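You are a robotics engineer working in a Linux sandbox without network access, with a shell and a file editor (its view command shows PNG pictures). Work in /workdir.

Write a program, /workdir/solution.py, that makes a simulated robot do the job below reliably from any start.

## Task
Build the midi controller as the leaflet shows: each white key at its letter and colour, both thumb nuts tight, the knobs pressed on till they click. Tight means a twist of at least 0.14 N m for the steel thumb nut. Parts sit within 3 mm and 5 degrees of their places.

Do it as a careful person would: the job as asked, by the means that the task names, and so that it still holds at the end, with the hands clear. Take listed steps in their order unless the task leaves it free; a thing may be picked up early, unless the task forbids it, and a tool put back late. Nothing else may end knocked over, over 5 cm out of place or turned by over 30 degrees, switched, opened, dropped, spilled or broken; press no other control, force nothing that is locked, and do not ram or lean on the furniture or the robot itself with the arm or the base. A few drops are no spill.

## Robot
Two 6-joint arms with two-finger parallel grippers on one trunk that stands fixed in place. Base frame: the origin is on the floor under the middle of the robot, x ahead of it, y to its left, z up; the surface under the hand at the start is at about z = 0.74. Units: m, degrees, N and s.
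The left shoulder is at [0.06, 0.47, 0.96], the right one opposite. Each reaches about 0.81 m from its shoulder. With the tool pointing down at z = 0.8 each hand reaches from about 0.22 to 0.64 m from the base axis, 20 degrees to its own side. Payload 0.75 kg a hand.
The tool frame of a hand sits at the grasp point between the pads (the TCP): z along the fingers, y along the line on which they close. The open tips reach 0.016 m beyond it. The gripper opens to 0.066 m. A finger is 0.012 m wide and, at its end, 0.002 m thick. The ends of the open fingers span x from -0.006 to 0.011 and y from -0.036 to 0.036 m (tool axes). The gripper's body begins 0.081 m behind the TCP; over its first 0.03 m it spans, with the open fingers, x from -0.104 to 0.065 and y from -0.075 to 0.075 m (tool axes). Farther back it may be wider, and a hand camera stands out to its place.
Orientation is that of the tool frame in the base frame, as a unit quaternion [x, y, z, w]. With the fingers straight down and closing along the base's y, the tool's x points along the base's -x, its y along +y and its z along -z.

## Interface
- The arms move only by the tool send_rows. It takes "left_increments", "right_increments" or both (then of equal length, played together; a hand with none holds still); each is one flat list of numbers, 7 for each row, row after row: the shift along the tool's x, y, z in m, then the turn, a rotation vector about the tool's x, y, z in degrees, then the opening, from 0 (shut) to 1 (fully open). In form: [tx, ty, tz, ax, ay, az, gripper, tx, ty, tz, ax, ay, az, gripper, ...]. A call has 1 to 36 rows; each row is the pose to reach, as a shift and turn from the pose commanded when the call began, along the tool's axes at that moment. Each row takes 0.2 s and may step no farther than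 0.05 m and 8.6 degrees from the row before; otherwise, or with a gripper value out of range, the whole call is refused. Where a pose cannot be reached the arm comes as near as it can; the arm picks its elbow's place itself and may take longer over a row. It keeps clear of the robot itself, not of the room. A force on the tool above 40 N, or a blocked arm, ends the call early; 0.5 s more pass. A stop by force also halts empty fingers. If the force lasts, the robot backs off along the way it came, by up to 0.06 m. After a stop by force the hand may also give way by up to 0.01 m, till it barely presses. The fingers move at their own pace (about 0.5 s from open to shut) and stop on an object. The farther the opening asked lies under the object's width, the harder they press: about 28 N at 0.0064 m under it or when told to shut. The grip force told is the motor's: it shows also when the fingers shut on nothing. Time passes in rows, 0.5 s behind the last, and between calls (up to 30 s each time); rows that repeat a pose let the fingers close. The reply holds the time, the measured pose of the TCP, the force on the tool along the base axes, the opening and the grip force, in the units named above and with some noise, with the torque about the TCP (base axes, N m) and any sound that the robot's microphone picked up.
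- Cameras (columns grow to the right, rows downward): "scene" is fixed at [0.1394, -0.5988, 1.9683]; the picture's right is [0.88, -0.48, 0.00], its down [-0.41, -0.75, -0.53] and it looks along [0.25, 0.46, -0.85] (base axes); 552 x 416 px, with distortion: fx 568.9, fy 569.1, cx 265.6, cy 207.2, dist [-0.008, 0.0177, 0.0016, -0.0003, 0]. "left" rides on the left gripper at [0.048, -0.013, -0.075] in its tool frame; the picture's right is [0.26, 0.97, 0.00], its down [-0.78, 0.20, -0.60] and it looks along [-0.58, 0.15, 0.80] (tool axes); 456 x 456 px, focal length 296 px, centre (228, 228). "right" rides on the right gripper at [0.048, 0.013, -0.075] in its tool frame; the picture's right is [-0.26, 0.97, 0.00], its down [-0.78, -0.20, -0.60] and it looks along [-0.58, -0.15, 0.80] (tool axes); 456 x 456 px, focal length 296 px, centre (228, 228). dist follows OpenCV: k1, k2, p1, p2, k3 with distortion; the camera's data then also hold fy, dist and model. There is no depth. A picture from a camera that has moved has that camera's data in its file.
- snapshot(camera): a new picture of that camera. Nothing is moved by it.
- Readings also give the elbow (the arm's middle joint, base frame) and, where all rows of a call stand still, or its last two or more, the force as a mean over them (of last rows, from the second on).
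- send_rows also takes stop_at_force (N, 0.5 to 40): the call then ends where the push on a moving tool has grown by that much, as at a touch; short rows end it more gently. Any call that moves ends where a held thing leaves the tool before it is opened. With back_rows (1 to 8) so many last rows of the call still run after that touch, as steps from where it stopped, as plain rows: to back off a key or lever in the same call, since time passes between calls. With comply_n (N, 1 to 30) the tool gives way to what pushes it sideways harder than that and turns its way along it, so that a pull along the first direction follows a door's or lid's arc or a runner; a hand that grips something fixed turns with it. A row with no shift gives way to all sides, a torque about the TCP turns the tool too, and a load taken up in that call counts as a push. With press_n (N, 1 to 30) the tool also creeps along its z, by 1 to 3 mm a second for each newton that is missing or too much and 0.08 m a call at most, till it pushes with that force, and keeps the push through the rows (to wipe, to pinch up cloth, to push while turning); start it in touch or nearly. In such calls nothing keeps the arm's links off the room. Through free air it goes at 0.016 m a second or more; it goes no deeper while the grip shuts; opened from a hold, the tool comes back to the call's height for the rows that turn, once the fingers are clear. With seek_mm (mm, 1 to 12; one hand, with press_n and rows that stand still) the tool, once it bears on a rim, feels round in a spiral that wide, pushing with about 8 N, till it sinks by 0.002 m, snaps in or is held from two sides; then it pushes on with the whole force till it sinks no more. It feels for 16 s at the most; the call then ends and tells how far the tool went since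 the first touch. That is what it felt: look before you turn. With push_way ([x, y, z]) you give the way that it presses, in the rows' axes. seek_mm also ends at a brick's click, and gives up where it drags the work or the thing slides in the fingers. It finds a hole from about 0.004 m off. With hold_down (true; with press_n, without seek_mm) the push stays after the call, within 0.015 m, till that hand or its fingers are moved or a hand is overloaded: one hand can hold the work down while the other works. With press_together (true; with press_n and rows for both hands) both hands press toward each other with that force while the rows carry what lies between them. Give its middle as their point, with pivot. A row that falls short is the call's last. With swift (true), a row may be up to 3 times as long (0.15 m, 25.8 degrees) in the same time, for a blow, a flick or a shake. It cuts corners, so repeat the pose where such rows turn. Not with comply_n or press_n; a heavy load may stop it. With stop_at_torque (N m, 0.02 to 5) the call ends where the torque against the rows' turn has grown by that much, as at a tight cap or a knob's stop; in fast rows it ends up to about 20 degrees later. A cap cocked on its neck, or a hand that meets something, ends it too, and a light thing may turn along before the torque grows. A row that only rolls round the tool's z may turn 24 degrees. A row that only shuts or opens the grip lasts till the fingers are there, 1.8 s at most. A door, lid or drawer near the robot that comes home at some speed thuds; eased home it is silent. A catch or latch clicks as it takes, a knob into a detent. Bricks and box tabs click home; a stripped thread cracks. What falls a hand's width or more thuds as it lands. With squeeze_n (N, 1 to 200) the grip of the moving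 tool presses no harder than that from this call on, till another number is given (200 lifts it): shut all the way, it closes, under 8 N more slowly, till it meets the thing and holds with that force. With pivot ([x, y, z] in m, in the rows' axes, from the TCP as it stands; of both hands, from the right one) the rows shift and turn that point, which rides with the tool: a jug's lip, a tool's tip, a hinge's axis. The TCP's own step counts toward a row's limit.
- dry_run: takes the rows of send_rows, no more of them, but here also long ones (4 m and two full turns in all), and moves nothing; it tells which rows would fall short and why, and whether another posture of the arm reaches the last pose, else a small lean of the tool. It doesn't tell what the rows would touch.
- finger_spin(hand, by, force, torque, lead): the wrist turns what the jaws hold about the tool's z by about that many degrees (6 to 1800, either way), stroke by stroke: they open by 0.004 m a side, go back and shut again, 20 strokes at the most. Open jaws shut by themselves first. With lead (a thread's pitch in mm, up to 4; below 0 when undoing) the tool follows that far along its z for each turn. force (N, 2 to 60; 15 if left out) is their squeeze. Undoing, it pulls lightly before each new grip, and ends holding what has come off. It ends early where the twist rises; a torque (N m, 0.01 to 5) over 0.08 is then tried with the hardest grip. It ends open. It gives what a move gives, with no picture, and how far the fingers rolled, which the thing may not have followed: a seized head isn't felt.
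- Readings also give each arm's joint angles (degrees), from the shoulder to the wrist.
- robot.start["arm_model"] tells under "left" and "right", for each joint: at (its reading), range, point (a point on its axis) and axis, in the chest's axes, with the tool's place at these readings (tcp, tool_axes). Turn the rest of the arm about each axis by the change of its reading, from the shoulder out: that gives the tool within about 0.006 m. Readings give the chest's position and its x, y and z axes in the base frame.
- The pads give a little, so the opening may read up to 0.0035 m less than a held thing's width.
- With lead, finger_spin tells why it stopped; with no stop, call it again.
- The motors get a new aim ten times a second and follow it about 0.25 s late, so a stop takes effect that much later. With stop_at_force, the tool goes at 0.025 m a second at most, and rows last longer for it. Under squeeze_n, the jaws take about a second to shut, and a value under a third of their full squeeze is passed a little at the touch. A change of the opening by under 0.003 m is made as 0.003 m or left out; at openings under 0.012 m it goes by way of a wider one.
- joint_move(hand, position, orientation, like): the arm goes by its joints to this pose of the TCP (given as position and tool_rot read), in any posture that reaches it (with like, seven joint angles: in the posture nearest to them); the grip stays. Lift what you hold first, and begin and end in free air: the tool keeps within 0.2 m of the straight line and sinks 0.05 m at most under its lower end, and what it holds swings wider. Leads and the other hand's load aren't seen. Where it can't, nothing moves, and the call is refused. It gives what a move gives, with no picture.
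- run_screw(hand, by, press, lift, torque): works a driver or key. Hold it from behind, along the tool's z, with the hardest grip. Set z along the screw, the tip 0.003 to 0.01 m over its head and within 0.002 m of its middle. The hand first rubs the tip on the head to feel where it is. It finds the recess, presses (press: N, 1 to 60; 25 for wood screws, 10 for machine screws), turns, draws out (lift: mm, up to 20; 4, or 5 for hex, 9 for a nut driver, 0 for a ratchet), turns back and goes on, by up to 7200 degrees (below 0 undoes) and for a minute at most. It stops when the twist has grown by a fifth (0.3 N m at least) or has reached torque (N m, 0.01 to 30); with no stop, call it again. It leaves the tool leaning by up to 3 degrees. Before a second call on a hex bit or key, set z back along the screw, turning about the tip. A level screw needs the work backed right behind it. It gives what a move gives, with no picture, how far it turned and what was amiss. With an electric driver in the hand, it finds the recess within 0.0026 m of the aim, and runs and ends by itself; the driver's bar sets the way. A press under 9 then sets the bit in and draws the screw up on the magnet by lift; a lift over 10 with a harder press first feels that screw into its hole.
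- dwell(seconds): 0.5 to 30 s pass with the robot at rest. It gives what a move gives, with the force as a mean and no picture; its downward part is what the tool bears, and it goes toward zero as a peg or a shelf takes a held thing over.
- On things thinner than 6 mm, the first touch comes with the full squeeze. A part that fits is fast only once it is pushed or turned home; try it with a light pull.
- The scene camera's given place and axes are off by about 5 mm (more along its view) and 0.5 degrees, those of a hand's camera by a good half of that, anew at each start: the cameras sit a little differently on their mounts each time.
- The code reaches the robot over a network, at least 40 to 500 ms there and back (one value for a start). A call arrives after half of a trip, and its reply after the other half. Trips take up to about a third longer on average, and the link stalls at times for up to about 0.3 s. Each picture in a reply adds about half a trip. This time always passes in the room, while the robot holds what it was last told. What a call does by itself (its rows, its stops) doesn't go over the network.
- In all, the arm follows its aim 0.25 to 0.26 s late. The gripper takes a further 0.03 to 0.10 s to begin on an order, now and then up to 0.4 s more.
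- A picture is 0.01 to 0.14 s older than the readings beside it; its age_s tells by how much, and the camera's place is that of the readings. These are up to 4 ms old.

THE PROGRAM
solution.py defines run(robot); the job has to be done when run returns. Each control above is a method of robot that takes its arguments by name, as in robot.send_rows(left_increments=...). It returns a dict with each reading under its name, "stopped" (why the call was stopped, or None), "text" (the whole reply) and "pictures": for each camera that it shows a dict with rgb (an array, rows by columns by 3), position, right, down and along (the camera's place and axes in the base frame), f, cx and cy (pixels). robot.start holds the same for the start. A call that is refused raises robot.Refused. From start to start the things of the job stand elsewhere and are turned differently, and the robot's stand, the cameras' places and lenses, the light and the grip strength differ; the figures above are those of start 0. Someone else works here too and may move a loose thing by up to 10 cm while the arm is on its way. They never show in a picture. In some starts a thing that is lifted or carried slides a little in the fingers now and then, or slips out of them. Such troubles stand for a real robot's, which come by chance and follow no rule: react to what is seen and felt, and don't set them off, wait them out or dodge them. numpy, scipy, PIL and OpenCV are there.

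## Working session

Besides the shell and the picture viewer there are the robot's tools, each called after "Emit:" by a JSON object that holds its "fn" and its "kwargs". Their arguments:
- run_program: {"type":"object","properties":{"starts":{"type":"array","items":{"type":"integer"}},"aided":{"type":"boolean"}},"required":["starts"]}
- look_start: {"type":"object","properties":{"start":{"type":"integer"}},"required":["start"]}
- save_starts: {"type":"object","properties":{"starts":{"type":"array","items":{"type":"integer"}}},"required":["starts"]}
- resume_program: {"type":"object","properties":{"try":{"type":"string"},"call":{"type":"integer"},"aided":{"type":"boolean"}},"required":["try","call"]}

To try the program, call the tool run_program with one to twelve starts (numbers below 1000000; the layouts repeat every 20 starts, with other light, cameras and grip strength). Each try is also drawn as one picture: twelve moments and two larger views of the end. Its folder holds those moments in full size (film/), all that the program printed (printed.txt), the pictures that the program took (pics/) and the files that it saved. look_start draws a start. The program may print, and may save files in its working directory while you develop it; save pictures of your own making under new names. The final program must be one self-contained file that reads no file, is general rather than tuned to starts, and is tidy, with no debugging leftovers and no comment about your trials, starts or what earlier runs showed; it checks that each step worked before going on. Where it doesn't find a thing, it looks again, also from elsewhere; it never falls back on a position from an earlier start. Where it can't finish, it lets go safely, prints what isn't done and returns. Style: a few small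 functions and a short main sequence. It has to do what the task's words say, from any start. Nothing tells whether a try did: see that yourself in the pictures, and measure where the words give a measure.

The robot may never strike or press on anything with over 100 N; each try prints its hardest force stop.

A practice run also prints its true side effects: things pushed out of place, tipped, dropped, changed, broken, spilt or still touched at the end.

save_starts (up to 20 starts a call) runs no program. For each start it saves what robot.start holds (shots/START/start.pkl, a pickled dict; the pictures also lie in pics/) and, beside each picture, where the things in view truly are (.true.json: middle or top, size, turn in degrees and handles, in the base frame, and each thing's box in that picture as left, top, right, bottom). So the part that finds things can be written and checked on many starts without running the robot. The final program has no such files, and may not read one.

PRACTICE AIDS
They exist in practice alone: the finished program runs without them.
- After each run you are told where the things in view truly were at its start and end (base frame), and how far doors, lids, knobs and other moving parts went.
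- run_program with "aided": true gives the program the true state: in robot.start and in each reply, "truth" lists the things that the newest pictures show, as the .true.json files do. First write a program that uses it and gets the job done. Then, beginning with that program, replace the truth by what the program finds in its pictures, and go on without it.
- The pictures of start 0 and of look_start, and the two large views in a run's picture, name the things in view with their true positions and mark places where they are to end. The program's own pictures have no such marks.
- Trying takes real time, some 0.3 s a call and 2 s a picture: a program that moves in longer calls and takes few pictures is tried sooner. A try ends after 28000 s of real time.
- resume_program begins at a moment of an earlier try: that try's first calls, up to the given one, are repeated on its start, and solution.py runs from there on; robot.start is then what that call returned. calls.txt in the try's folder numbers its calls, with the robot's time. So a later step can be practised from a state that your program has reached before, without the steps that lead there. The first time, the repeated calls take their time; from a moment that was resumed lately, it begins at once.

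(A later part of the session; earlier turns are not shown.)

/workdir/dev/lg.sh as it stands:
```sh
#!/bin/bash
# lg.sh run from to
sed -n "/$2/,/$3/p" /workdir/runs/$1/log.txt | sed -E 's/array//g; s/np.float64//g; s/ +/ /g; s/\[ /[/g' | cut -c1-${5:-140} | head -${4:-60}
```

```bash
cd /workdir; cat src/i_hands.py src/j_fasten.py
```

```text
# ---------------------------------------------------------------- taking and placing

TIPS = [(2.4, -10, 16.5), (2.4, 10, 16.5)]


def above(tool, height):
    """The tool raised by height, in the plane between its fingers."""
    return tool @ pose(at=height * unit(tool[2, :3] * (1, 0, 1)))


def behind(tool, distance):
    return tool @ shift(z=-distance)


def vantage(goal):
    """A pose from which the camera shows what the fingers would have at goal."""
    return behind(above(goal, 40), 30)


def reach_in(arm, goal, way=above):
    """Lines the fingers up a little short of goal and takes them straight in. Returns the aim that has them there."""
    arm.follow(arm.line(way(goal, 34)), rest=1)
    aim = way(arm.settle(way(goal, 20), TIPS, 1.2), -20)
    arm.glide(aim)
    return aim


def close_on(arm, goal, width, way=above, play=7):
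    """Brings the fingers round something of this width at goal and shuts them."""
    arm.grip = width + play
    reach_in(arm, goal, way)
    arm.set_grip(0)
    log('  grip', round(arm.opening, 1), gap(goal, arm.tool()))  # DEV
    if abs(arm.opening - width) > 3.6:
        arm.set_grip(width + play)
        arm.follow(arm.line(way(goal, 34)))
        raise Mishap('the fingers missed')


def pinched(arm, T, tool):
    """Where in the hand a part is that lay at T and was to be gripped by tool: the jaws centre it, but leave the rest."""
    return PADS @ inv(tool @ PADS @ step(gap(tool @ PADS, inv(T) @ arm.tool() @ PADS) * (1, 0, 1, 0, 1, 0)))


def fetch(bench, arm, part, grip):
    ways = (stance(bench, arm, part, grip.T, grip.width, part.T, rough=rough)[1] for rough in (False, True))
    S = inv(part.T) @ next(way for way in ways if way is not None)
    arm.grip = FULL_OPENING
    arm.travel(vantage(part.T @ S @ grip.T))
    view = arm.look()
    found = see_part(bench, view, part)
    shot(view, [(part.shape, found.T)], 'fetch ' + part.name)  # DEV
    if found.score < 0.33:
        raise Mishap(f'the {part.name} is not where it was')
    part.T = min((levelled(part, found.T) @ spun for spun in part.turns), key=lambda T: norm(gap(part.T, T)[3:]))
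    close_on(arm, shift(z=-2 * (part.kind == 'strip')) @ part.T @ S @ grip.T, grip.width)
    arm.take(part, pinched(arm, part.T @ S, grip.T))
    bench.vacate(part)
    arm.rise(35)


def let_go(arm, way=above):
    """Opens the fingers a little and takes them away to where the camera shows the part."""
    tool, arm.held = arm.tool(), None
    arm.set_grip(arm.opening + 5.5)
    arm.glide(way(tool, 20))
    arm.grip = FULL_OPENING
    arm.follow(arm.line(behind(way(tool, 40), 30)), rest=2)


def set_down(bench, arm, spot):
    part = arm.held
    spot = stance(bench, arm, part, inv(arm.in_hand), arm.width, spot, 6, 0)[1]
    if spot is None:
        raise Mishap(f'the {part.name} cannot be put down as it is held')
    arm.travel(shift(z=35) @ spot @ inv(arm.in_hand))
    see_held(arm.look())
    arm.glide(shift(z=-8.5) @ arm.settle(shift(z=8) @ spot @ inv(arm.in_hand), TIPS, 2.5))
    part.T = spot
    let_go(arm)
    view = arm.look()
    found = see_part(bench, view, part)
    shot(view, [(part.shape, found.T)], 'down ' + part.name)  # DEV
    if found.score < 0.45:
        raise Mishap(f'the {part.name} is not where it was put')
    part.T = levelled(part, found.T)


def hand_over(bench, giver):
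    """Passes the held part to the other hand, which takes it by its top."""
    part, taker = giver.held, bench.partner(giver)
    plan = meeting(bench, giver, part, inv(giver.in_hand), giver.width)
    if plan is None:
        raise Mishap(f'the {part.name} cannot be passed on as it is held')
    T, tool, width = plan
    giver.travel(T @ inv(giver.in_hand), MAT_Z + 70)
    T = see_held(giver.look())
    taker.grip = width + 25
    taker.travel(behind(T @ tool, 55), MAT_Z + 70)
    view, hand = taker.look(), [(hand_shape(round(giver.width)), giver.tool())]
    starts = [T @ shift(x, y) for x in (0, -6, 6) for y in (0, -4, 4, -8, 8)]
    found = max((fit([view], part.shape, start, T, (5, 5, 3, 2, 2, 2), hand) for start in starts), key=lambda found: found.share)
    log('  handover', round(found.share, 2), int(found.count), gap(T, found.T))  # DEV
    shot(view, [(part.shape, found.T)], 'hand ' + part.name)  # DEV
    if found.share < 0.4:
        raise Mishap(f'the {part.name} is not held as it seemed')
    close_on(taker, found.T @ tool, width, behind, 12)
    taker.take(part, pinched(taker, found.T, tool))
    let_go(giver, behind)
    giver.park()


def shove(bench, part):
    """Pushes a part that the fingers cannot get round to where they can."""
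    arm, tool, push = plan_shove(bench, part)
    log('MOVE shove', part.name, arm.side, tool[:3, 3], tool[:3, 2], push)  # DEV
    arm.grip = 0
    bench.use(arm).travel(above(tool, 50))
    aim = reach_in(arm, tool)
    for share in np.linspace(0, 1, 7)[1:]:
        arm.glide(pose(at=share * push) @ aim)
        log('  shove', arm.tool()[:3, 3], arm.force)  # DEV
    arm.rise(35)
    part.T = pose(at=push - 10 * unit(push)) @ part.T
    find(bench, part)


def way_in(bench, arm, part):
    """The part's poses in the case's frame from just over its pins down to where it is let go."""
    end = stance(bench, arm, part, inv(arm.in_hand), arm.width, bench.case @ part.seat, part.drop + 3, 0)[1]
    if end is None:
        raise Mishap(f'the {part.name} cannot be put in as it is held')
    end = inv(bench.case) @ end
    seat = shift(z=part.seat[2, 3] - end[2, 3]) @ end
    end = shift(z=max(end[2, 3] - seat[2, 3] + (part.kind == 'white'), part.proud - 1)) @ seat
    if part.kind != 'strip':
        return [shift(z=part.entry + z) @ seat for z in (2.5, -3.5)] + [end]
    low = min((-1, 1), key=lambda s: stretch(arm.side, bench.case @ seat @ turn('y', 12 * s) @ inv(arm.in_hand)))
    ways = [[seat @ shift(0.5 * s * (tilt > 5), 0, z + 94 * np.sin(np.radians(tilt))) @ turn('y', tilt * s)
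             for tilt, z in ((12, 16), (12, 3), (9, 2), (6, 2), (3, 2))] + [end] for s in (low, -low)]
    return next((way for way in ways if bench.clear(hand_shape(round(arm.width)), bench.case @ way[1] @ inv(arm.in_hand), part)), ways[0])


def line_up(bench, arm, part, offset):
    """Brings the held part over its seat, going by pictures. Returns its way in and the aim that has it at the way's start."""
    planned = way_in(bench, arm, part)
    over = bench.case @ planned[0] @ inv(arm.in_hand)
    arm.travel(behind(over, 45) if part.round else shift(z=22) @ over, MAT_Z + 75)
    for again in (False,) if part.round else (False, True):
        view = arm.look()
        see_held(view)
        if not see_case(bench, [view], part):
            shot(view, [bench.others(part)[0], (part.shape, view.tool @ arm.in_hand)], 'LOST ' + part.name)  # DEV
            locate_case(bench, arm, part)
            return None, None
        if part.round:
            see_pin(bench, view, part)
        way = [bench.case @ shift(*offset) @ T for T in (planned if part.round else way_in(bench, arm, part))]
        holes = apply(arm.in_hand, part.holes)
        miss = apply(view.tool, holes) - apply(way[0], part.holes)
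        log('  miss', miss.ravel())  # DEV
        shot(view, [bench.others(part)[0], (part.shape, view.tool @ arm.in_hand)] + ([(PINS[part.kind], bench.case @ part.seat @ shift(z=part.entry))] if part.round else []), 'hover ' + part.name)  # DEV
        if not again or norm(miss * (1, 1, 0.3)).max() > 0.7:
            aim = arm.settle(way[0] @ inv(arm.in_hand), holes, 0.55)
    return way, aim


def lower_in(arm, part, way, aim):
    """Lowers the held part along its way, feeling round if it stands on a pin's tip, and trims its place.
    Returns how far it stays above the way's end."""
    def miss():
        return apply(arm.tool() @ arm.in_hand, part.holes) - apply(T, part.holes)
    trim = aim @ arm.in_hand @ inv(way[0])
    for T in way[1:]:
        aim = pose(at=apply(trim, way[0][:3, 3]) - way[0][:3, 3]) @ pose(trim[:3, :3] @ T[:3, :3], T[:3, 3]) @ inv(arm.in_hand)
        arm.glide(aim)
        log('  sink', miss().ravel(), arm.force)  # DEV
        for x, y in (*-circle(0, 0, 1.1, 6), (0, 0)) if T is way[1] and part.kind != 'strip' else ():
            if miss()[0, 2] > 1.2:
                arm.glide(shift(x, y) @ aim)
                log('  feel', miss()[0], arm.force)  # DEV
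    view = arm.look()
    see_held(view)
    log('  end', miss().ravel(), 'drop', T[2, 3] - MAT_Z - part.seat[2, 3])  # DEV
    shot(view, [(part.shape, view.tool @ arm.in_hand)], 'end ' + part.name)  # DEV
    for _ in range(0 if part.round else 3):
        if miss()[:, 2].max() < 7 and abs(miss()[-1, :2]).max() > 0.8:
            aim = shift(*-0.7 * miss()[-1, :2]) @ aim
            arm.glide(aim)
            log('  trim', miss().ravel(), arm.force)  # DEV
    return miss()[:, 2].max()


def install(bench, arm):
    part, first = arm.held, arm.in_hand
    for attempt, offset in enumerate([(0, 0), (0, 0), *circle(0, 0, 1.2, 6)[[3, 0, 2, 5, 4, 1]]][:8 if part.round else 4]):
        way, aim = line_up(bench, arm, part, offset)
        slides_down = part.kind == 'rail' or attempt and part.kind == 'black'
        if way and lower_in(arm, part, way, aim) < (9 if slides_down else 4.5 - part.proud / 5):
            break
        arm.rise(15)
        if part.kind in ('black', 'rail') and norm(gap(first, arm.in_hand)[3:]) > 6:
            raise Mishap(f'the {part.name} has turned in the fingers')
    else:
        raise Mishap(f'the {part.name} does not go down')
    part.T = arm.tool() @ arm.in_hand
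    let_go(arm)
    inspect(bench, arm, part)
    part.fast |= part.kind == 'knob' and arm.clicked


# ---------------------------------------------------------------- nuts and knobs

# The wrist's friction reads as 0.09 N m, so this reading means a twist well over the 0.14 N m that are asked for.
TIGHT = 0.26


def best_stroke(bench, nut):
    """The arm and the longest run of tool poses, in the nut's seat, that turn it clockwise."""
    seat, runs = bench.case @ nut.seat, []
    for arm, pitch, flip in itertools.product(bench.arms, range(0, 46, 5), (0, 1)):
        grip, run = Grip((pitch / 14, 0, 6), 20, pitch, flip).T, []
        for yaw in np.arange(360, -360, -7.5):
            tool = turn('z', yaw) @ grip
            q = arm.joints(seat @ tool)
            fine = arm.reaches(seat @ tool, 11) and abs(q[3]) < 60 and q[4] > 20 and abs(q[5]) < 160
            if run and abs(q[5] - arm.joints(seat @ run[-1])[5]) > 90:
                run = []
            run = run + [tool] if fine and bench.clear(hand_shape(31), seat @ tool, nut) else []
            runs.append((min(len(run), 25) - pitch / 7, arm, run[-25:]))
    _, arm, run = max(runs, key=lambda run: run[0])
    if len(run) < 5:
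        raise Stuck(f'the {nut.name} is out of reach')
    return arm, run


def turn_once(arm, stroke):
    """Grips the nut, turns it through the stroke or till it resists, and goes back. Returns the last twist in N m and two views."""
    arm.glide(stroke[0])
    arm.set_grip(0)
    log('  turn', round(arm.opening, 1), end=' ')  # DEV
    for k in range(1, len(stroke), 3):
        arm.follow([arm.joints(tool) for tool in stroke[k:k + 3]])
        twist = arm.reply[arm.side + '_moment'][2]
        log(twist, end=' ')  # DEV
        if twist > TIGHT:
            break
    log(round(arm.opening, 1), gap(stroke[min(k + 2, len(stroke) - 1)] @ PADS, arm.tool() @ PADS)[:3])  # DEV
    arm.set_grip(31)
    return twist, views_along(arm, stroke[k::-1])


def views_along(arm, tools):
    """Pictures from where the hand is and from the last of these poses."""
    first = arm.look()
    arm.follow([arm.joints(tool) for tool in tools], rest=2)
    return [first, arm.look()]


def standing(bench, views, part):
    """Sees where a nut or knob stands. Returns its height over its seat."""
    see_case(bench, views, part)
    seat = bench.case @ part.seat
    starts = [seat @ shift(z=z) for z in (0, 3, 6)] + [part.T]
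    found = max((fit(views, part.shape, T, seat, (1.5, 1.5, 8, 0.5, 0.5, 9), bench.others(part), (5, 3, 2)) for T in starts), key=lambda found: found.share)
    log('  stands', round(found.share, 2), gap(seat, found.T)[:3])  # DEV
    if found.share < 0.35:
        raise Mishap(f'the {part.name} is not to be seen in its place')
    part.T = pose(seat[:3, :3], found.T[:3, 3])
    return gap(seat, found.T)[2]


def tighten(bench, nut):
    """Turns the nut down till it has resisted three strokes."""
    arm, stroke = best_stroke(bench, nut)
    log('STROKE', arm.side, len(stroke), stroke[0][:3, 2], 't', arm.reply['clock'])  # DEV
    over = [shift(z=25) @ bench.case @ nut.seat @ tool for tool in stroke[:14]]
    arm.grip = 45
    bench.use(arm).travel(over[-1])
    twists, height = [0], standing(bench, views_along(arm, over[::-1]), nut)
    arm.grip = 31
    arm.follow(arm.line(shift(z=-height) @ nut.T @ stroke[0], 8))
    while not nut.fast and len(twists) * len(stroke) < 600:
        twist, views = turn_once(arm, [shift(z=-height) @ nut.T @ tool for tool in stroke])
        twists.append(twist)
        height = standing(bench, views, nut)
        nut.fast = height < 2 and sum(twist > TIGHT for twist in twists[-5:]) >= 3
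    shot(views[-1], [bench.others(nut)[0], (nut.shape, nut.T)], 'tight ' + nut.name)  # DEV
    arm.rise(40)
    print(f'{nut.name}: twist {max(twists):.2f} N m')


def press(bench, knob):
    """Grips the knob where it stands and presses harder and harder till it clicks."""
    seat = bench.case @ knob.seat
    options = holds(bench, knob, seat)
    arm, grip = min(options, key=lambda hold: options[hold] + 4 * hold[1].T[2, 2])
    tool = inv(seat) @ stance(bench, arm, knob, grip.T, grip.width, seat)[1] @ grip.T
    arm.grip = FULL_OPENING
    bench.use(arm).travel(vantage(seat @ tool))
    height = standing(bench, [arm.look()], knob)
    close_on(arm, shift(z=2 - height) @ knob.T @ tool, grip.width)
    goal, arm.clicked = arm.tool(), False
    for force in np.arange(1, 12, 1.5):
        arm.push(goal, force)
        log('  press', force, (arm.tool() @ PADS - goal @ PADS)[:3, 3], arm.force, arm.q - arm.joints(goal))  # DEV
        if arm.clicked or arm.tool()[2, 3] < goal[2, 3] - 4:
            break
    home = arm.clicked or arm.force[2] > 17  # the pads slide down a knob that is home already
    arm.push(arm.tool(), 0)
    let_go(arm)
    view = arm.look()
    knob.fast = standing(bench, [view], knob) < 4 and home
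    shot(view, [bench.others(knob)[0], (knob.shape, knob.T)], 'pressed ' + knob.name)  # DEV
```

```bash
cd /workdir; cat src/k_job.py src/z_main.py; dev/ev.sh 031_start86 "" "" 90 170
```

```text
# ---------------------------------------------------------------- the job


def recover(bench, part):
    """After a mishap: frees the hands and finds the part again, unless it is still held."""
    for arm in bench.arms:
        if arm.held and arm.empty():
            arm.held.T, arm.held = arm.tool() @ arm.in_hand, None
        if not arm.held and arm.grip == 0 and arm.opening > 3:
            arm.set_grip(arm.opening + 9)
        if not arm.parked:
            arm.rise(30)
    if not any(arm.held for arm in bench.arms):
        find(bench, part)


def carry(bench, part, move):
    if move is None:
        return shove(bench, part)
    arm, grip, goal = move
    log('MOVE', part.name, arm.side, np.array(grip.tips), grip.pitch, grip.flip, goal if isinstance(goal, str) else (goal[:3, 3], round(heading(goal))), 't', arm.reply['clock'])  # DEV
    part.shun(grip, 0.5)  # a grip that keeps failing gives way to others
    fetch(bench, bench.use(arm), part, grip)
    if not isinstance(goal, str):
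        set_down(bench, arm, goal)
    elif goal == 'seat':
        install(bench, arm)
    else:
        hand_over(bench, arm)
    part.shun(grip, -0.5)


def next_move(bench, part):
    """Plans the part's next move, with a fresh look at the table if it has to be put down there."""
    move = plan_move(bench, part)
    if move is None or not isinstance(move[2], str):
        target = bench.case[:3, 3] - (150, 0, 0) if move is None else move[2][:3, 3]
        bench.map(look_down(bench.nearest_arm(target) if move is None else bench.use(move[0]), target))
        move = plan_move(bench, part)
    return move


def put_away(bench, arm):
    """Puts the held part on the nearest free spot: upright if it is held so, else as it can lie, else as it hangs."""
    part, held = arm.held, Grip((0, 0, 0), arm.width, 0, 0)
    held.T = inv(arm.in_hand)
    toppled = [turn('y', 90), turn('x', 180)] if part.round else [turn('x', angle) for angle in (90, -90, 180)]
    for rest in [np.eye(4), *toppled, pose((DOWN @ arm.in_hand)[:3, :3])]:
        move = stopover(bench, part, [{(arm, held): 0}], lambda at: norm(at - arm.tool()[:3, 3]) / 100, rest, 6)
        if move:
            return set_down(bench, bench.use(arm), move[2])
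    raise Stuck(f'there is no room to put the {part.name} down')


def advance(bench, part):
    """One move on the part's way from where it is to being fast in its seat."""
    if part.seated:
        (tighten if part.kind == 'nut' else press)(bench, part)
    else:
        carry(bench, part, next_move(bench, part))


def persist(bench, part, action, done):
    """Repeats an action on the part till it is done, getting over mishaps."""
    upset, searches = False, 0
    for _ in range(24):
        holder = next((arm for arm in bench.arms if arm.held), None)
        try:
            if upset:
                upset = False
                recover(bench, part)
            elif holder:
                put_away(bench, holder)
            elif done():
                return
            elif part.T is not None:
                action(bench, part)
            elif searches < 2:
                searches += 1
                survey(bench)
                upset = part.T is None
            else:
                raise Stuck(f'the {part.name} is not to be found')
        except Mishap as mishap:
            print(f'{part.name}: {mishap}')
            log('MISHAP', mishap)  # DEV
            upset = True
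    raise Stuck(f'the {part.name} would not go in')


def clear_away(bench, part, case):
    move = plan_aside(bench, part, case) or next_move(bench, part)
    if move and str(move[2]) == 'seat':
        raise Stuck(f'there is no room for the {part.name}')
    carry(bench, part, move)


def at_bar(bench, tips, pitches):
    """The handiest arm and its tool's pose in the case's frame, of those with the fingertips at this pose and one of these pitches."""
    def cost(arm, pitch, tool):
        return abs(pitch) / 30 + strain(stretch(arm.side, inv(arm.base) @ bench.case @ tool)) + abs(arm.joints(bench.case @ tool)[5]) / 200
    tools = [(arm, pitch, tips @ Grip((0, 0, 0), 0, pitch, flip).T) for arm in bench.arms for pitch in pitches for flip in (0, 1)]
    arm, _, tool = min(tools, key=lambda choice: cost(*choice))
    bench.use(arm).travel(vantage(bench.case @ tool))
    if not see_case(bench, [arm.look()]):
        raise Mishap('the case is not where it was')
    return arm, tool


def drag(arm, aim, goal):
    """Aims farther and farther on till the soft joints have brought the tool to goal against the case's friction."""
    for _ in range(10):
        miss = (goal - arm.tool())[:2, 3]
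        if norm(miss) < 3:
            break
        aim = shift(*miss * min(0.8, 11 / norm(miss))) @ aim
        arm.glide(aim)
        log('  pull', (arm.tool() - goal)[:3, 3], arm.force)  # DEV
    arm.glide(arm.tool())


def pull(bench, target):
    """Draws the case by its front bar to target."""
    arm, tool = at_bar(bench, BAR, range(-30, 31, 6))
    close_on(arm, bench.case @ tool, 12.5)
    drag(arm, bench.case @ tool, target @ tool)
    bench.case = arm.tool() @ inv(tool)
    let_go(arm)
    remember(bench, arm)
    log('  drawn', gap(bench.home, bench.case))  # DEV


def push_back(bench):
    """Pushes the case by its front bar back toward where it stood."""
    arm, tool = at_bar(bench, shift(-99, 0, 8), (24, 30))
    way = min(30, gap(bench.case, bench.home)[0] - 5)
    arm.grip = 0
    drag(arm, reach_in(arm, bench.case @ tool), bench.case @ shift(way + 7) @ tool)
    arm.follow(arm.line(shift(-10, 0, 40) @ arm.tool(), 8, arm.tool()))
    bench.case = bench.case @ shift(way)
    remember(bench, arm)
    log('  back', gap(bench.home, bench.case))  # DEV


def precarious(bench, part):
    """Whether the part leans or lies on its side close to the table's edge, where it may slide or roll off."""
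    return part.T[2, 2] < 0.98 and not on_table(bench.ground, apply(part.T, part.middle), 42)


def prepare(bench):
    """Puts parts aside that lie badly, then draws the case a little toward the robot, so that the hands reach its back."""
    def placed_well(part):
        return part.T is None or not (precarious(bench, part) or far > 8 and CASE.touches(part.shape, inv(target) @ part.T, 16))
    far = np.mean([(inv(arm.base) @ bench.home)[0, 3] for arm in bench.arms]) - 480
    target = bench.home @ shift(-np.clip(far, 0, 36))
    remember(bench, bench.use(bench.arms[1]))
    for part in bench.parts:
        persist(bench, part, functools.partial(clear_away, case=target), functools.partial(placed_well, part))
    if far > 8:
        persist(bench, bench.parts[0], lambda *_: pull(bench, target), lambda: gap(target, bench.case)[0] < 8)


def build(bench):
    survey(bench)
    checkpoint(bench, 'survey')  # DEV
    prepare(bench)
    checkpoint(bench, 'drawn')  # DEV
    for part in bench.parts:
        persist(bench, part, advance, lambda: part.seated and part.fast)
        print(f'{part.name}: in place')
        checkpoint(bench, part.name)  # DEV
    for _ in range(2):
        if gap(bench.case, bench.home)[0] > 30:
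            push_back(bench)


def withdraw(bench):
    """Puts down what is still held and takes the hands clear."""
    for arm in bench.arms:
        if arm.held:
            with contextlib.suppress(Stuck, Mishap):
                put_away(bench, arm)
        with contextlib.suppress(Mishap):
            arm.park()


def run(robot):
    bench = Bench(robot)
    try:
        build(bench)
    except (Stuck, Mishap) as reason:
        print(f'Giving up: {reason}.')
    withdraw(bench)
    undone = [part.name for part in bench.parts if not (part.seated and part.fast)]
    print('Not done: ' + ', '.join(undone) if undone else 'The controller is built.')
closer right thumb nut False 0.64 [370.24 -250.4 750.61] [-1. -0.04 0.01]
MOVE control rail right [-15 0 2] 18 1 (([532., -476., 740.]), -135) t 225.5
MOVE right thumb nut right [8.8 0. -4. ] -40 1 (([420., -324., 749.]), 0) t 270.5
MOVE contact strip right [20. 0. 1.3] -24 1 seat t 335.8
 SAID 207 ['stopped in row 11 (right hand): the held thing left the tool; the commanded pose is now the measured one']
MISHAP stopped in row 11 (right hand): the held thing left the tool; the commanded pose is now the measured one
find contact strip [((0.63), ([468., -181., 751.])), ((0.24), ([412., -122., 762.])), ((0.0), ([527., -20., 761.]))] 3
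closer contact strip False 0.91 [469.9 -182.26 754.99] [0.02 0.01 -1. ]
MOVE contact strip right [56.4 0. -5.7] -20 0 hand t 384.2
MISHAP the fingers missed
find contact strip [((0.6), ([470., -184., 746.])), ((0.59), ([471., -185., 746.])), ((0.0), ([527., -20., 761.]))] 3
closer contact strip False 0.0 [470.09 -184.16 746.26] [-0.5 -0.48 -0.72]
closer contact strip False 0.0 [471.14 -185.25 746.25] [-0.5 -0.48 -0.72]
closer contact strip False 0.92 [469.94 -184.42 753.61] [-0.51 -0.49 -0.71]
MOVE shove contact strip right [542.69 -264.86 765.02] [0. -0. -1.] [-46.33 48.4 0. ]
find contact strip [((0.67), ([422., -145., 755.])), ((0.65), ([425., -147., 755.])), ((0.0), ([526., -20., 761.]))] 3
closer contact strip False 0.89 [422.27 -146.38 760.25] [0.42 0.47 -0.78]
MOVE contact strip right [-56.4 0. -5.7] 20 1 hand t 599.8
MISHAP the fingers missed
find contact strip [((0.68), ([420., -142., 758.])), ((0.67), ([417., -140., 758.])), ((0.0), ([526., -20., 761.]))] 3
closer contact strip False 0.88 [417.97 -141.87 759.86] [0.44 0.49 -0.75]
MOVE contact strip right [0. 0. -5.7] -20 0 hand t 656.5
MISHAP the fingers missed
find contact strip [((0.68), ([425., -144., 757.])), ((0.62), ([422., -139., 747.])), ((0.0), ([526., -20., 761.]))] 3
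closer contact strip False 0.89 [423.15 -143.03 758.96] [0.45 0.5 -0.74]
MOVE contact strip right [0. 0. -5.7] 20 1 hand t 713.0
MISHAP the fingers missed
find contact strip [((0.59), ([423., -135., 747.])), ((0.61), ([425., -137., 746.])), ((0.0), ([526., -20., 761.]))] 3
closer contact strip False 0.0 [424.94 -136.73 746.45] [-0.48 -0.51 -0.72]
closer contact strip False 0.0 [423.4 -135.29 746.51] [-0.48 -0.51 -0.72]
closer contact strip False 0.0 [426.41 -138.04 746.05] [-0.48 -0.51 -0.71]
find contact strip [(0.0, None), ((0.38), ([413., -124., 758.])), ((0.0), ([526., -20., 761.]))] 2
closer contact strip False 0.51 [413.91 -129.87 762.68] [0.55 0.62 -0.56]
MOVE contact strip left [-56.4 4.35 -4. ] 20 1 hand t 816.0
MOVE contact strip right [0. 0. 1.3] -30 1 seat t 988.8
 SAID 510 ['stopped (right hand): the held thing left the tool; the commanded pose is now the measured one']
MISHAP stopped (right hand): the held thing left the tool; the commanded pose is now the measured one
find contact strip [(0.0, None), ((0.73), ([518., -26., 780.])), ((0.0), ([526., -20., 760.]))] 3
closer contact strip False 0.94 [517.14 -25.26 782.79] [0.04 -0.14 -0.99]
MOVE contact strip right [-56.4 0. -5.7] 20 0 hand t 1050.2
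MISHAP the contact strip is not where it was
find contact strip [(0.0, None), ((0.62), ([518., -26., 776.])), ((0.0), ([526., -20., 761.]))] 3
closer contact strip False 0.7 [518.16 -25.37 779.79] [0.03 -0.14 -0.99]
MOVE contact strip right [56.4 0. -5.7] -20 0 hand t 1103.8
MISHAP the contact strip is not held as it seemed
MISHAP the contact strip is not where it was put
find contact strip [((0.74), ([450., -198., 747.])), ((0.74), ([450., -198., 747.])), ((0.0), ([527., -20., 761.]))] 1
closer contact strip False 0.81 [443.38 -185.77 748.4 ] [-0.01 -0. 1. ]
Traceback (most recent call last):
<run_path>.Stuck: the contact strip would not go in
```

```bash
cd /workdir; dev/lg.sh 031_start86 "MOVE contact strip right" "NEVERMORE" 120 170; cat dev/sh2.py; ls runs/031_start86 | head -80
```

```text
MOVE contact strip right [20. 0. 1.3] -24 1 seat t 335.8
 part contact strip 0.73 0.73 248 [-0.74 0.77 0.93 0.62 0.09 -0.07]
 shot 7 fetch contact strip
settle 1 [0.73 -0.26 1.02 0.73 -0.24 1.1 ]
 grip 18.9 [0.4 0.51 0.63 -0.03 0.07 0.25]
 SAID 207 ['stopped in row 11 (right hand): the held thing left the tool; the commanded pose is now the measured one']
MISHAP stopped in row 11 (right hand): the held thing left the tool; the commanded pose is now the measured one
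 case 0.9 613 (([0.03, 0.11, 0.06, 0.01, 0. , -0. ]), (0.0))
 seat contact strip 0.0 0.25 132 [0.07 0.12 1.31 0.07 0.07 1.6 0.07 0.1 1.46]
find contact strip [((0.63), ([468., -181., 751.])), ((0.24), ([412., -122., 762.])), ((0.0), ([527., -20., 761.]))] 3
 case 0.8 146 (([-0.38, -0.93, 0.31, 0.03, 0. , -0.04]), (0.3))
 seat contact strip 0.0 0.0 0 [0. 0. -0. -0. -0. 0. 0. 0. 0.]
closer contact strip False 0.91 [469.9 -182.26 754.99] [0.02 0.01 -1. ]
 shot 8 closer contact strip
 shot 9 closer contact strip
MOVE contact strip right [56.4 0. -5.7] -20 0 hand t 384.2
 part contact strip 0.88 0.88 30 [-0. 1.45 0. -0.07 0. -0. ]
 shot 10 fetch contact strip
settle 1 [0.75 -0.43 0.82 0.83 -0.51 0.83]
 grip 15.1 [-0.73 -0.54 -0.61 -0.03 -0.06 0.12]
MISHAP the fingers missed
 case 0.9 610 (([0.23, 0.59, -0.28, -0.04, -0.04, 0.05]), (0.0))
 seat contact strip 0.0 0.24 130 [-0. 0.24 1.16 -0. 0.23 1.17 -0. 0.24 1.17]
find contact strip [((0.6), ([470., -184., 746.])), ((0.59), ([471., -185., 746.])), ((0.0), ([527., -20., 761.]))] 3
closer contact strip False 0.0 [470.09 -184.16 746.26] [-0.5 -0.48 -0.72]
closer contact strip False 0.0 [471.14 -185.25 746.25] [-0.5 -0.48 -0.72]
spot contact strip 0.68 (([469.96, -184.44, 749.48]), ([-0.53, -0.51, -0.68]))
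 case 0.79 127 (([-0.06, -0.71, 0.45, -0.02, 0.04, -0.06]), (0.5))
 seat contact strip 0.0 0.0 0 [0. -0. 0. 0. 0. -0. 0. 0. 0.]
closer contact strip False 0.92 [469.94 -184.42 753.61] [-0.51 -0.49 -0.71]
 shot 11 closer contact strip
 shot 12 closer contact strip
MOVE shove contact strip right [542.69 -264.86 765.02] [0. -0. -1.] [-46.33 48.4 0. ]
settle 1 [-0.25 -0.01 0.29 -0.21 -0.05 0.35]
 shove [534.76 -256.32 764.62] [8. 3.5 -2.6]
 shove [527.56 -247.23 764.65] [6.6 2.5 -3.1]
 shove [519.82 -240.74 764.92] [7.4 2.9 -2.2]
 shove [512.48 -233.14 764.98] [7.2 2.9 -2.9]
 shove [505.36 -225.25 765.24] [7.2 4. -2.6]
 shove [497.92 -217.36 765.29] [6.4 3.4 -3.4]
 case 0.9 613 (([-0.04, 0.72, -0.67, 0.03, -0.03, 0.05]), (-0.2))
 seat contact strip 0.0 0.23 128 [0.04 0.07 1.4 0.04 0.04 1.68 0.04 0.05 1.54]
find contact strip [((0.67), ([422., -145., 755.])), ((0.65), ([425., -147., 755.])), ((0.0), ([526., -20., 761.]))] 3
 case 0.79 311 (([-0.42, -0.43, 0.59, -0.08, -0.04, 0.04]), (0.4))
 seat contact strip 0.0 0.2 31 [0. 0.01 0.41 0. -0. 0.64 0. 0. 0.52]
closer contact strip False 0.89 [422.27 -146.38 760.25] [0.42 0.47 -0.78]
 shot 13 closer contact strip
 shot 14 closer contact strip
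MOVE contact strip right [-56.4 0. -5.7] 20 1 hand t 599.8
 part contact strip 0.95 0.95 32 [0. 0.15 0.08 0.01 -0. 0. ]
 shot 15 fetch contact strip
settle 1 [0.42 0.34 0.54 0.4 0.32 0.66]
 grip 10.3 [2.58 3.17 -1.06 -0.15 0.45 -0.13]
MISHAP the fingers missed
 case 0.91 617 (([0.38, 0.49, -0.4 , 0.07, 0.03, -0.04]), (0.0))
 seat contact strip 0.0 0.24 131 [0.01 0.26 1.08 0.01 0.25 1.29 0.01 0.25 1.19]
find contact strip [((0.68), ([420., -142., 758.])), ((0.67), ([417., -140., 758.])), ((0.0), ([526., -20., 761.]))] 3
 case 0.78 351 (([-0.33, -0.26, 0.37, 0.07, -0.05, 0.03]), (0.4))
 seat contact strip 0.0 0.28 39 [0.18 0. 0.89 0.18 -0.02 0.8 0.18 -0.01 0.84]
closer contact strip False 0.88 [417.97 -141.87 759.86] [0.44 0.49 -0.75]
 shot 16 closer contact strip
 shot 17 closer contact strip
MOVE contact strip right [0. 0. -5.7] -20 0 hand t 656.5
 part contact strip 0.94 0.94 50 [0. 0.23 -0.11 0.01 0. 0.01]
 shot 18 fetch contact strip
settle 1 [0.3 -0.4 -0.63 0.22 -0.36 -0.56]
 grip 8.9 [3.39 5.02 -3.39 -0.74 0.12 -0.41]
MISHAP the fingers missed
 case 0.9 610 (([0.49, 0.43, -0.46, -0.07, 0.07, -0.02]), (-0.1))
 seat contact strip 0.0 0.24 132 [0.01 0.15 1.22 0.01 0.15 1.42 0.01 0.15 1.32]
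find contact strip [((0.68), ([425., -144., 757.])), ((0.62), ([422., -139., 747.])), ((0.0), ([526., -20., 761.]))] 3
 case 0.78 339 (([-0.18, -0.57, 0.17, 0.06, -0.15, 0.06]), (0.1))
 seat contact strip 0.0 0.32 39 [0.18 -0.08 0.21 0.18 -0.1 0.68 0.18 -0.09 0.45]
closer contact strip False 0.89 [423.15 -143.03 758.96] [0.45 0.5 -0.74]
 shot 19 closer contact strip
 shot 20 closer contact strip
MOVE contact strip right [0. 0. -5.7] 20 1 hand t 713.0
 part contact strip 0.95 0.95 52 [-0. -0.18 0.06 -0. -0.01 -0.06]
 shot 21 fetch contact strip
settle 2 [-0.36 -0.48 -0.59 -0.47 -0.37 -0.61]
 grip 8.4 [0.79 -3.84 -2.57 0.33 0.3 -0.12]
MISHAP the fingers missed
 case 0.9 616 (([0.2 , 0.63, -0.16, -0.07, 0.16, -0.07]), (-0.1))
 seat contact strip 0.0 0.25 132 [0.06 0.16 1.34 0.06 0.12 1.44 0.06 0.14 1.39]
find contact strip [((0.59), ([423., -135., 747.])), ((0.61), ([425., -137., 746.])), ((0.0), ([526., -20., 761.]))] 3
closer contact strip False 0.0 [424.94 -136.73 746.45] [-0.48 -0.51 -0.72]
closer contact strip False 0.0 [423.4 -135.29 746.51] [-0.48 -0.51 -0.72]
spot contact strip 0.52 (([426.41, -138.04, 746.05]), ([-0.48, -0.51, -0.71]))
spot contact strip 0.52 (([426.41, -138.04, 746.05]), ([-0.48, -0.51, -0.71]))
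closer contact strip False 0.0 [426.41 -138.04 746.05] [-0.48 -0.51 -0.71]
 case 0.9 601 (([-0.12, -0.17, 0.16, 0.03, -0.04, -0. ]), (0.1))
 seat contact strip 0.0 0.24 131 [0.02 0.1 1.29 0.02 0.09 1.41 0.02 0.09 1.35]
find contact strip [(0.0, None), ((0.38), ([413., -124., 758.])), ((0.0), ([526., -20., 761.]))] 2
 case 0.82 490 (([0.04, -0.45, 0.11, 0.08, -0.16, 0.06]), (0.2))
 seat contact strip 0.0 0.24 65 [0.07 -0.02 0.91 0.07 -0.07 0.45 0.07 -0.05 0.68]
closer contact strip False 0.51 [413.91 -129.87 762.68] [0.55 0.62 -0.56]
 shot 22 closer contact strip
 shot 23 closer contact strip
MOVE contact strip left [-56.4 4.35 -4. ] 20 1 hand t 816.0
 part contact strip 0.62 0.64 67 [0.69 1.31 -0.35 -5.22 2.03 -0.81]
 shot 24 fetch contact strip
settle 1 [-1.1 -0.45 -0.64 -1.09 -0.49 -0.66]
 grip 8.1 [2.24 0.39 -1.06 0.09 0.32 -0.23]
 held 0.43 32 [-0.5 -0.25 0.86 -0.17 0.32 0.06] w 8.1
 handover 0.64 189 [-0.77 2.4 -1.68 -0.55 0.19 -0.94]
 shot 25 hand contact strip
settle 1 [0.08 -0.24 -0.04 0.02 -0.26 -0.04]
 grip 18.9 [2.25 0.76 1.37 0.13 0.4 -0.36]
 held 0.49 150 [-0.3 -0.17 1.01 -0.31 -0.91 0.64] w 18.9
settle 0 [-1.21 -1.73 -2.02 -1.2 -1.74 -1.95]
 part contact strip 0.57 0.57 194 [2.6 -5.4 -2.93 -0.1 -2.52 0.34]
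 shot 26 down contact strip
MOVE contact strip right [0. 0. 1.3] -30 1 seat t 988.8
 part contact strip 0.62 0.62 199 [0.13 -0.46 -1.63 -0.74 0.8 -0. ]
 shot 27 fetch contact strip
settle 1 [0.15 0.62 0.3 0.19 0.56 0.25]
 grip 18.6 [0.39 -1.16 0.22 0.21 -0.02 -0.09]
 held 0.67 153 [1.28 0.26 2.37 -0.31 -1.51 -0.13] w 18.6
 case 0.91 296 (([-0.02, 0.66, -0.11, -0.06, 0.38, -0.12]), (0.1))
 miss [-3.91 1.54 20.04 -1.87 2.02 17.49 -2.89 1.78 18.76]
import sys,cv2,numpy as np,glob
# sh2.py run:i,j run:k ...
fs=[]
for a in sys.argv[1:]:
    r,l=a.split(':');fs+=[f'/workdir/runs/{r}/'+('s%03d.jpg'%int(i) if i.isdigit() else i) for i in l.split(',')]
n=len(fs);c=1 if n==1 else 2 if n<=4 else 3 if n<=9 else 4;sz=min(684,1500//c)
ims=[cv2.resize(cv2.imread(f),(sz,sz),interpolation=cv2.INTER_AREA) for f in fs]
while len(ims)%c: ims.append(np.zeros_like(ims[0]))
cv2.imwrite('/workdir/v/a.png',np.vstack([np.hstack(ims[i:i+c]) for i in range(0,len(ims),c)]))
calls.txt
ck_drawn.pkl
ck_end.pkl
ck_survey.pkl
film
film.png
find216.pkl
find240.pkl
find310.pkl
find334.pkl
find359.pkl
find390.pkl
find435.pkl
find520.pkl
find535.pkl
find582.pkl
log.txt
pics
printed.txt
s001.jpg
s002.jpg
s003.jpg
s004.jpg
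s005.jpg
s006.jpg
s007.jpg
s008.jpg
s009.jpg
s010.jpg
s011.jpg
s012.jpg
s013.jpg
s014.jpg
s015.jpg
s016.jpg
s017.jpg
s018.jpg
s019.jpg
s020.jpg
s021.jpg
s022.jpg
s023.jpg
s024.jpg
s025.jpg
s026.jpg
s027.jpg
s028.jpg
s029.jpg
s030.jpg
s031.jpg
s032.jpg
s033.jpg
s034.jpg
s035.jpg
s036.jpg
s037.jpg
s038.jpg
solution.py
survey-25.pkl
survey0.pkl
survey25.pkl
trace.pkl
v001.pkl
v002.pkl
v003.pkl
v004.pkl
v005.pkl
v006.pkl
v007.pkl
v008.pkl
v009.pkl
v010.pkl
v011.pkl
v012.pkl
v013.pkl
v014.pkl
v015.pkl
v016.pkl
v017.pkl
v018.pkl
```

```bash
cd /workdir; python3 dev/sh2.py 031_start86:7,8,9,10,11,12,13,14,15,19,21,24
```

```text
(no output)
```

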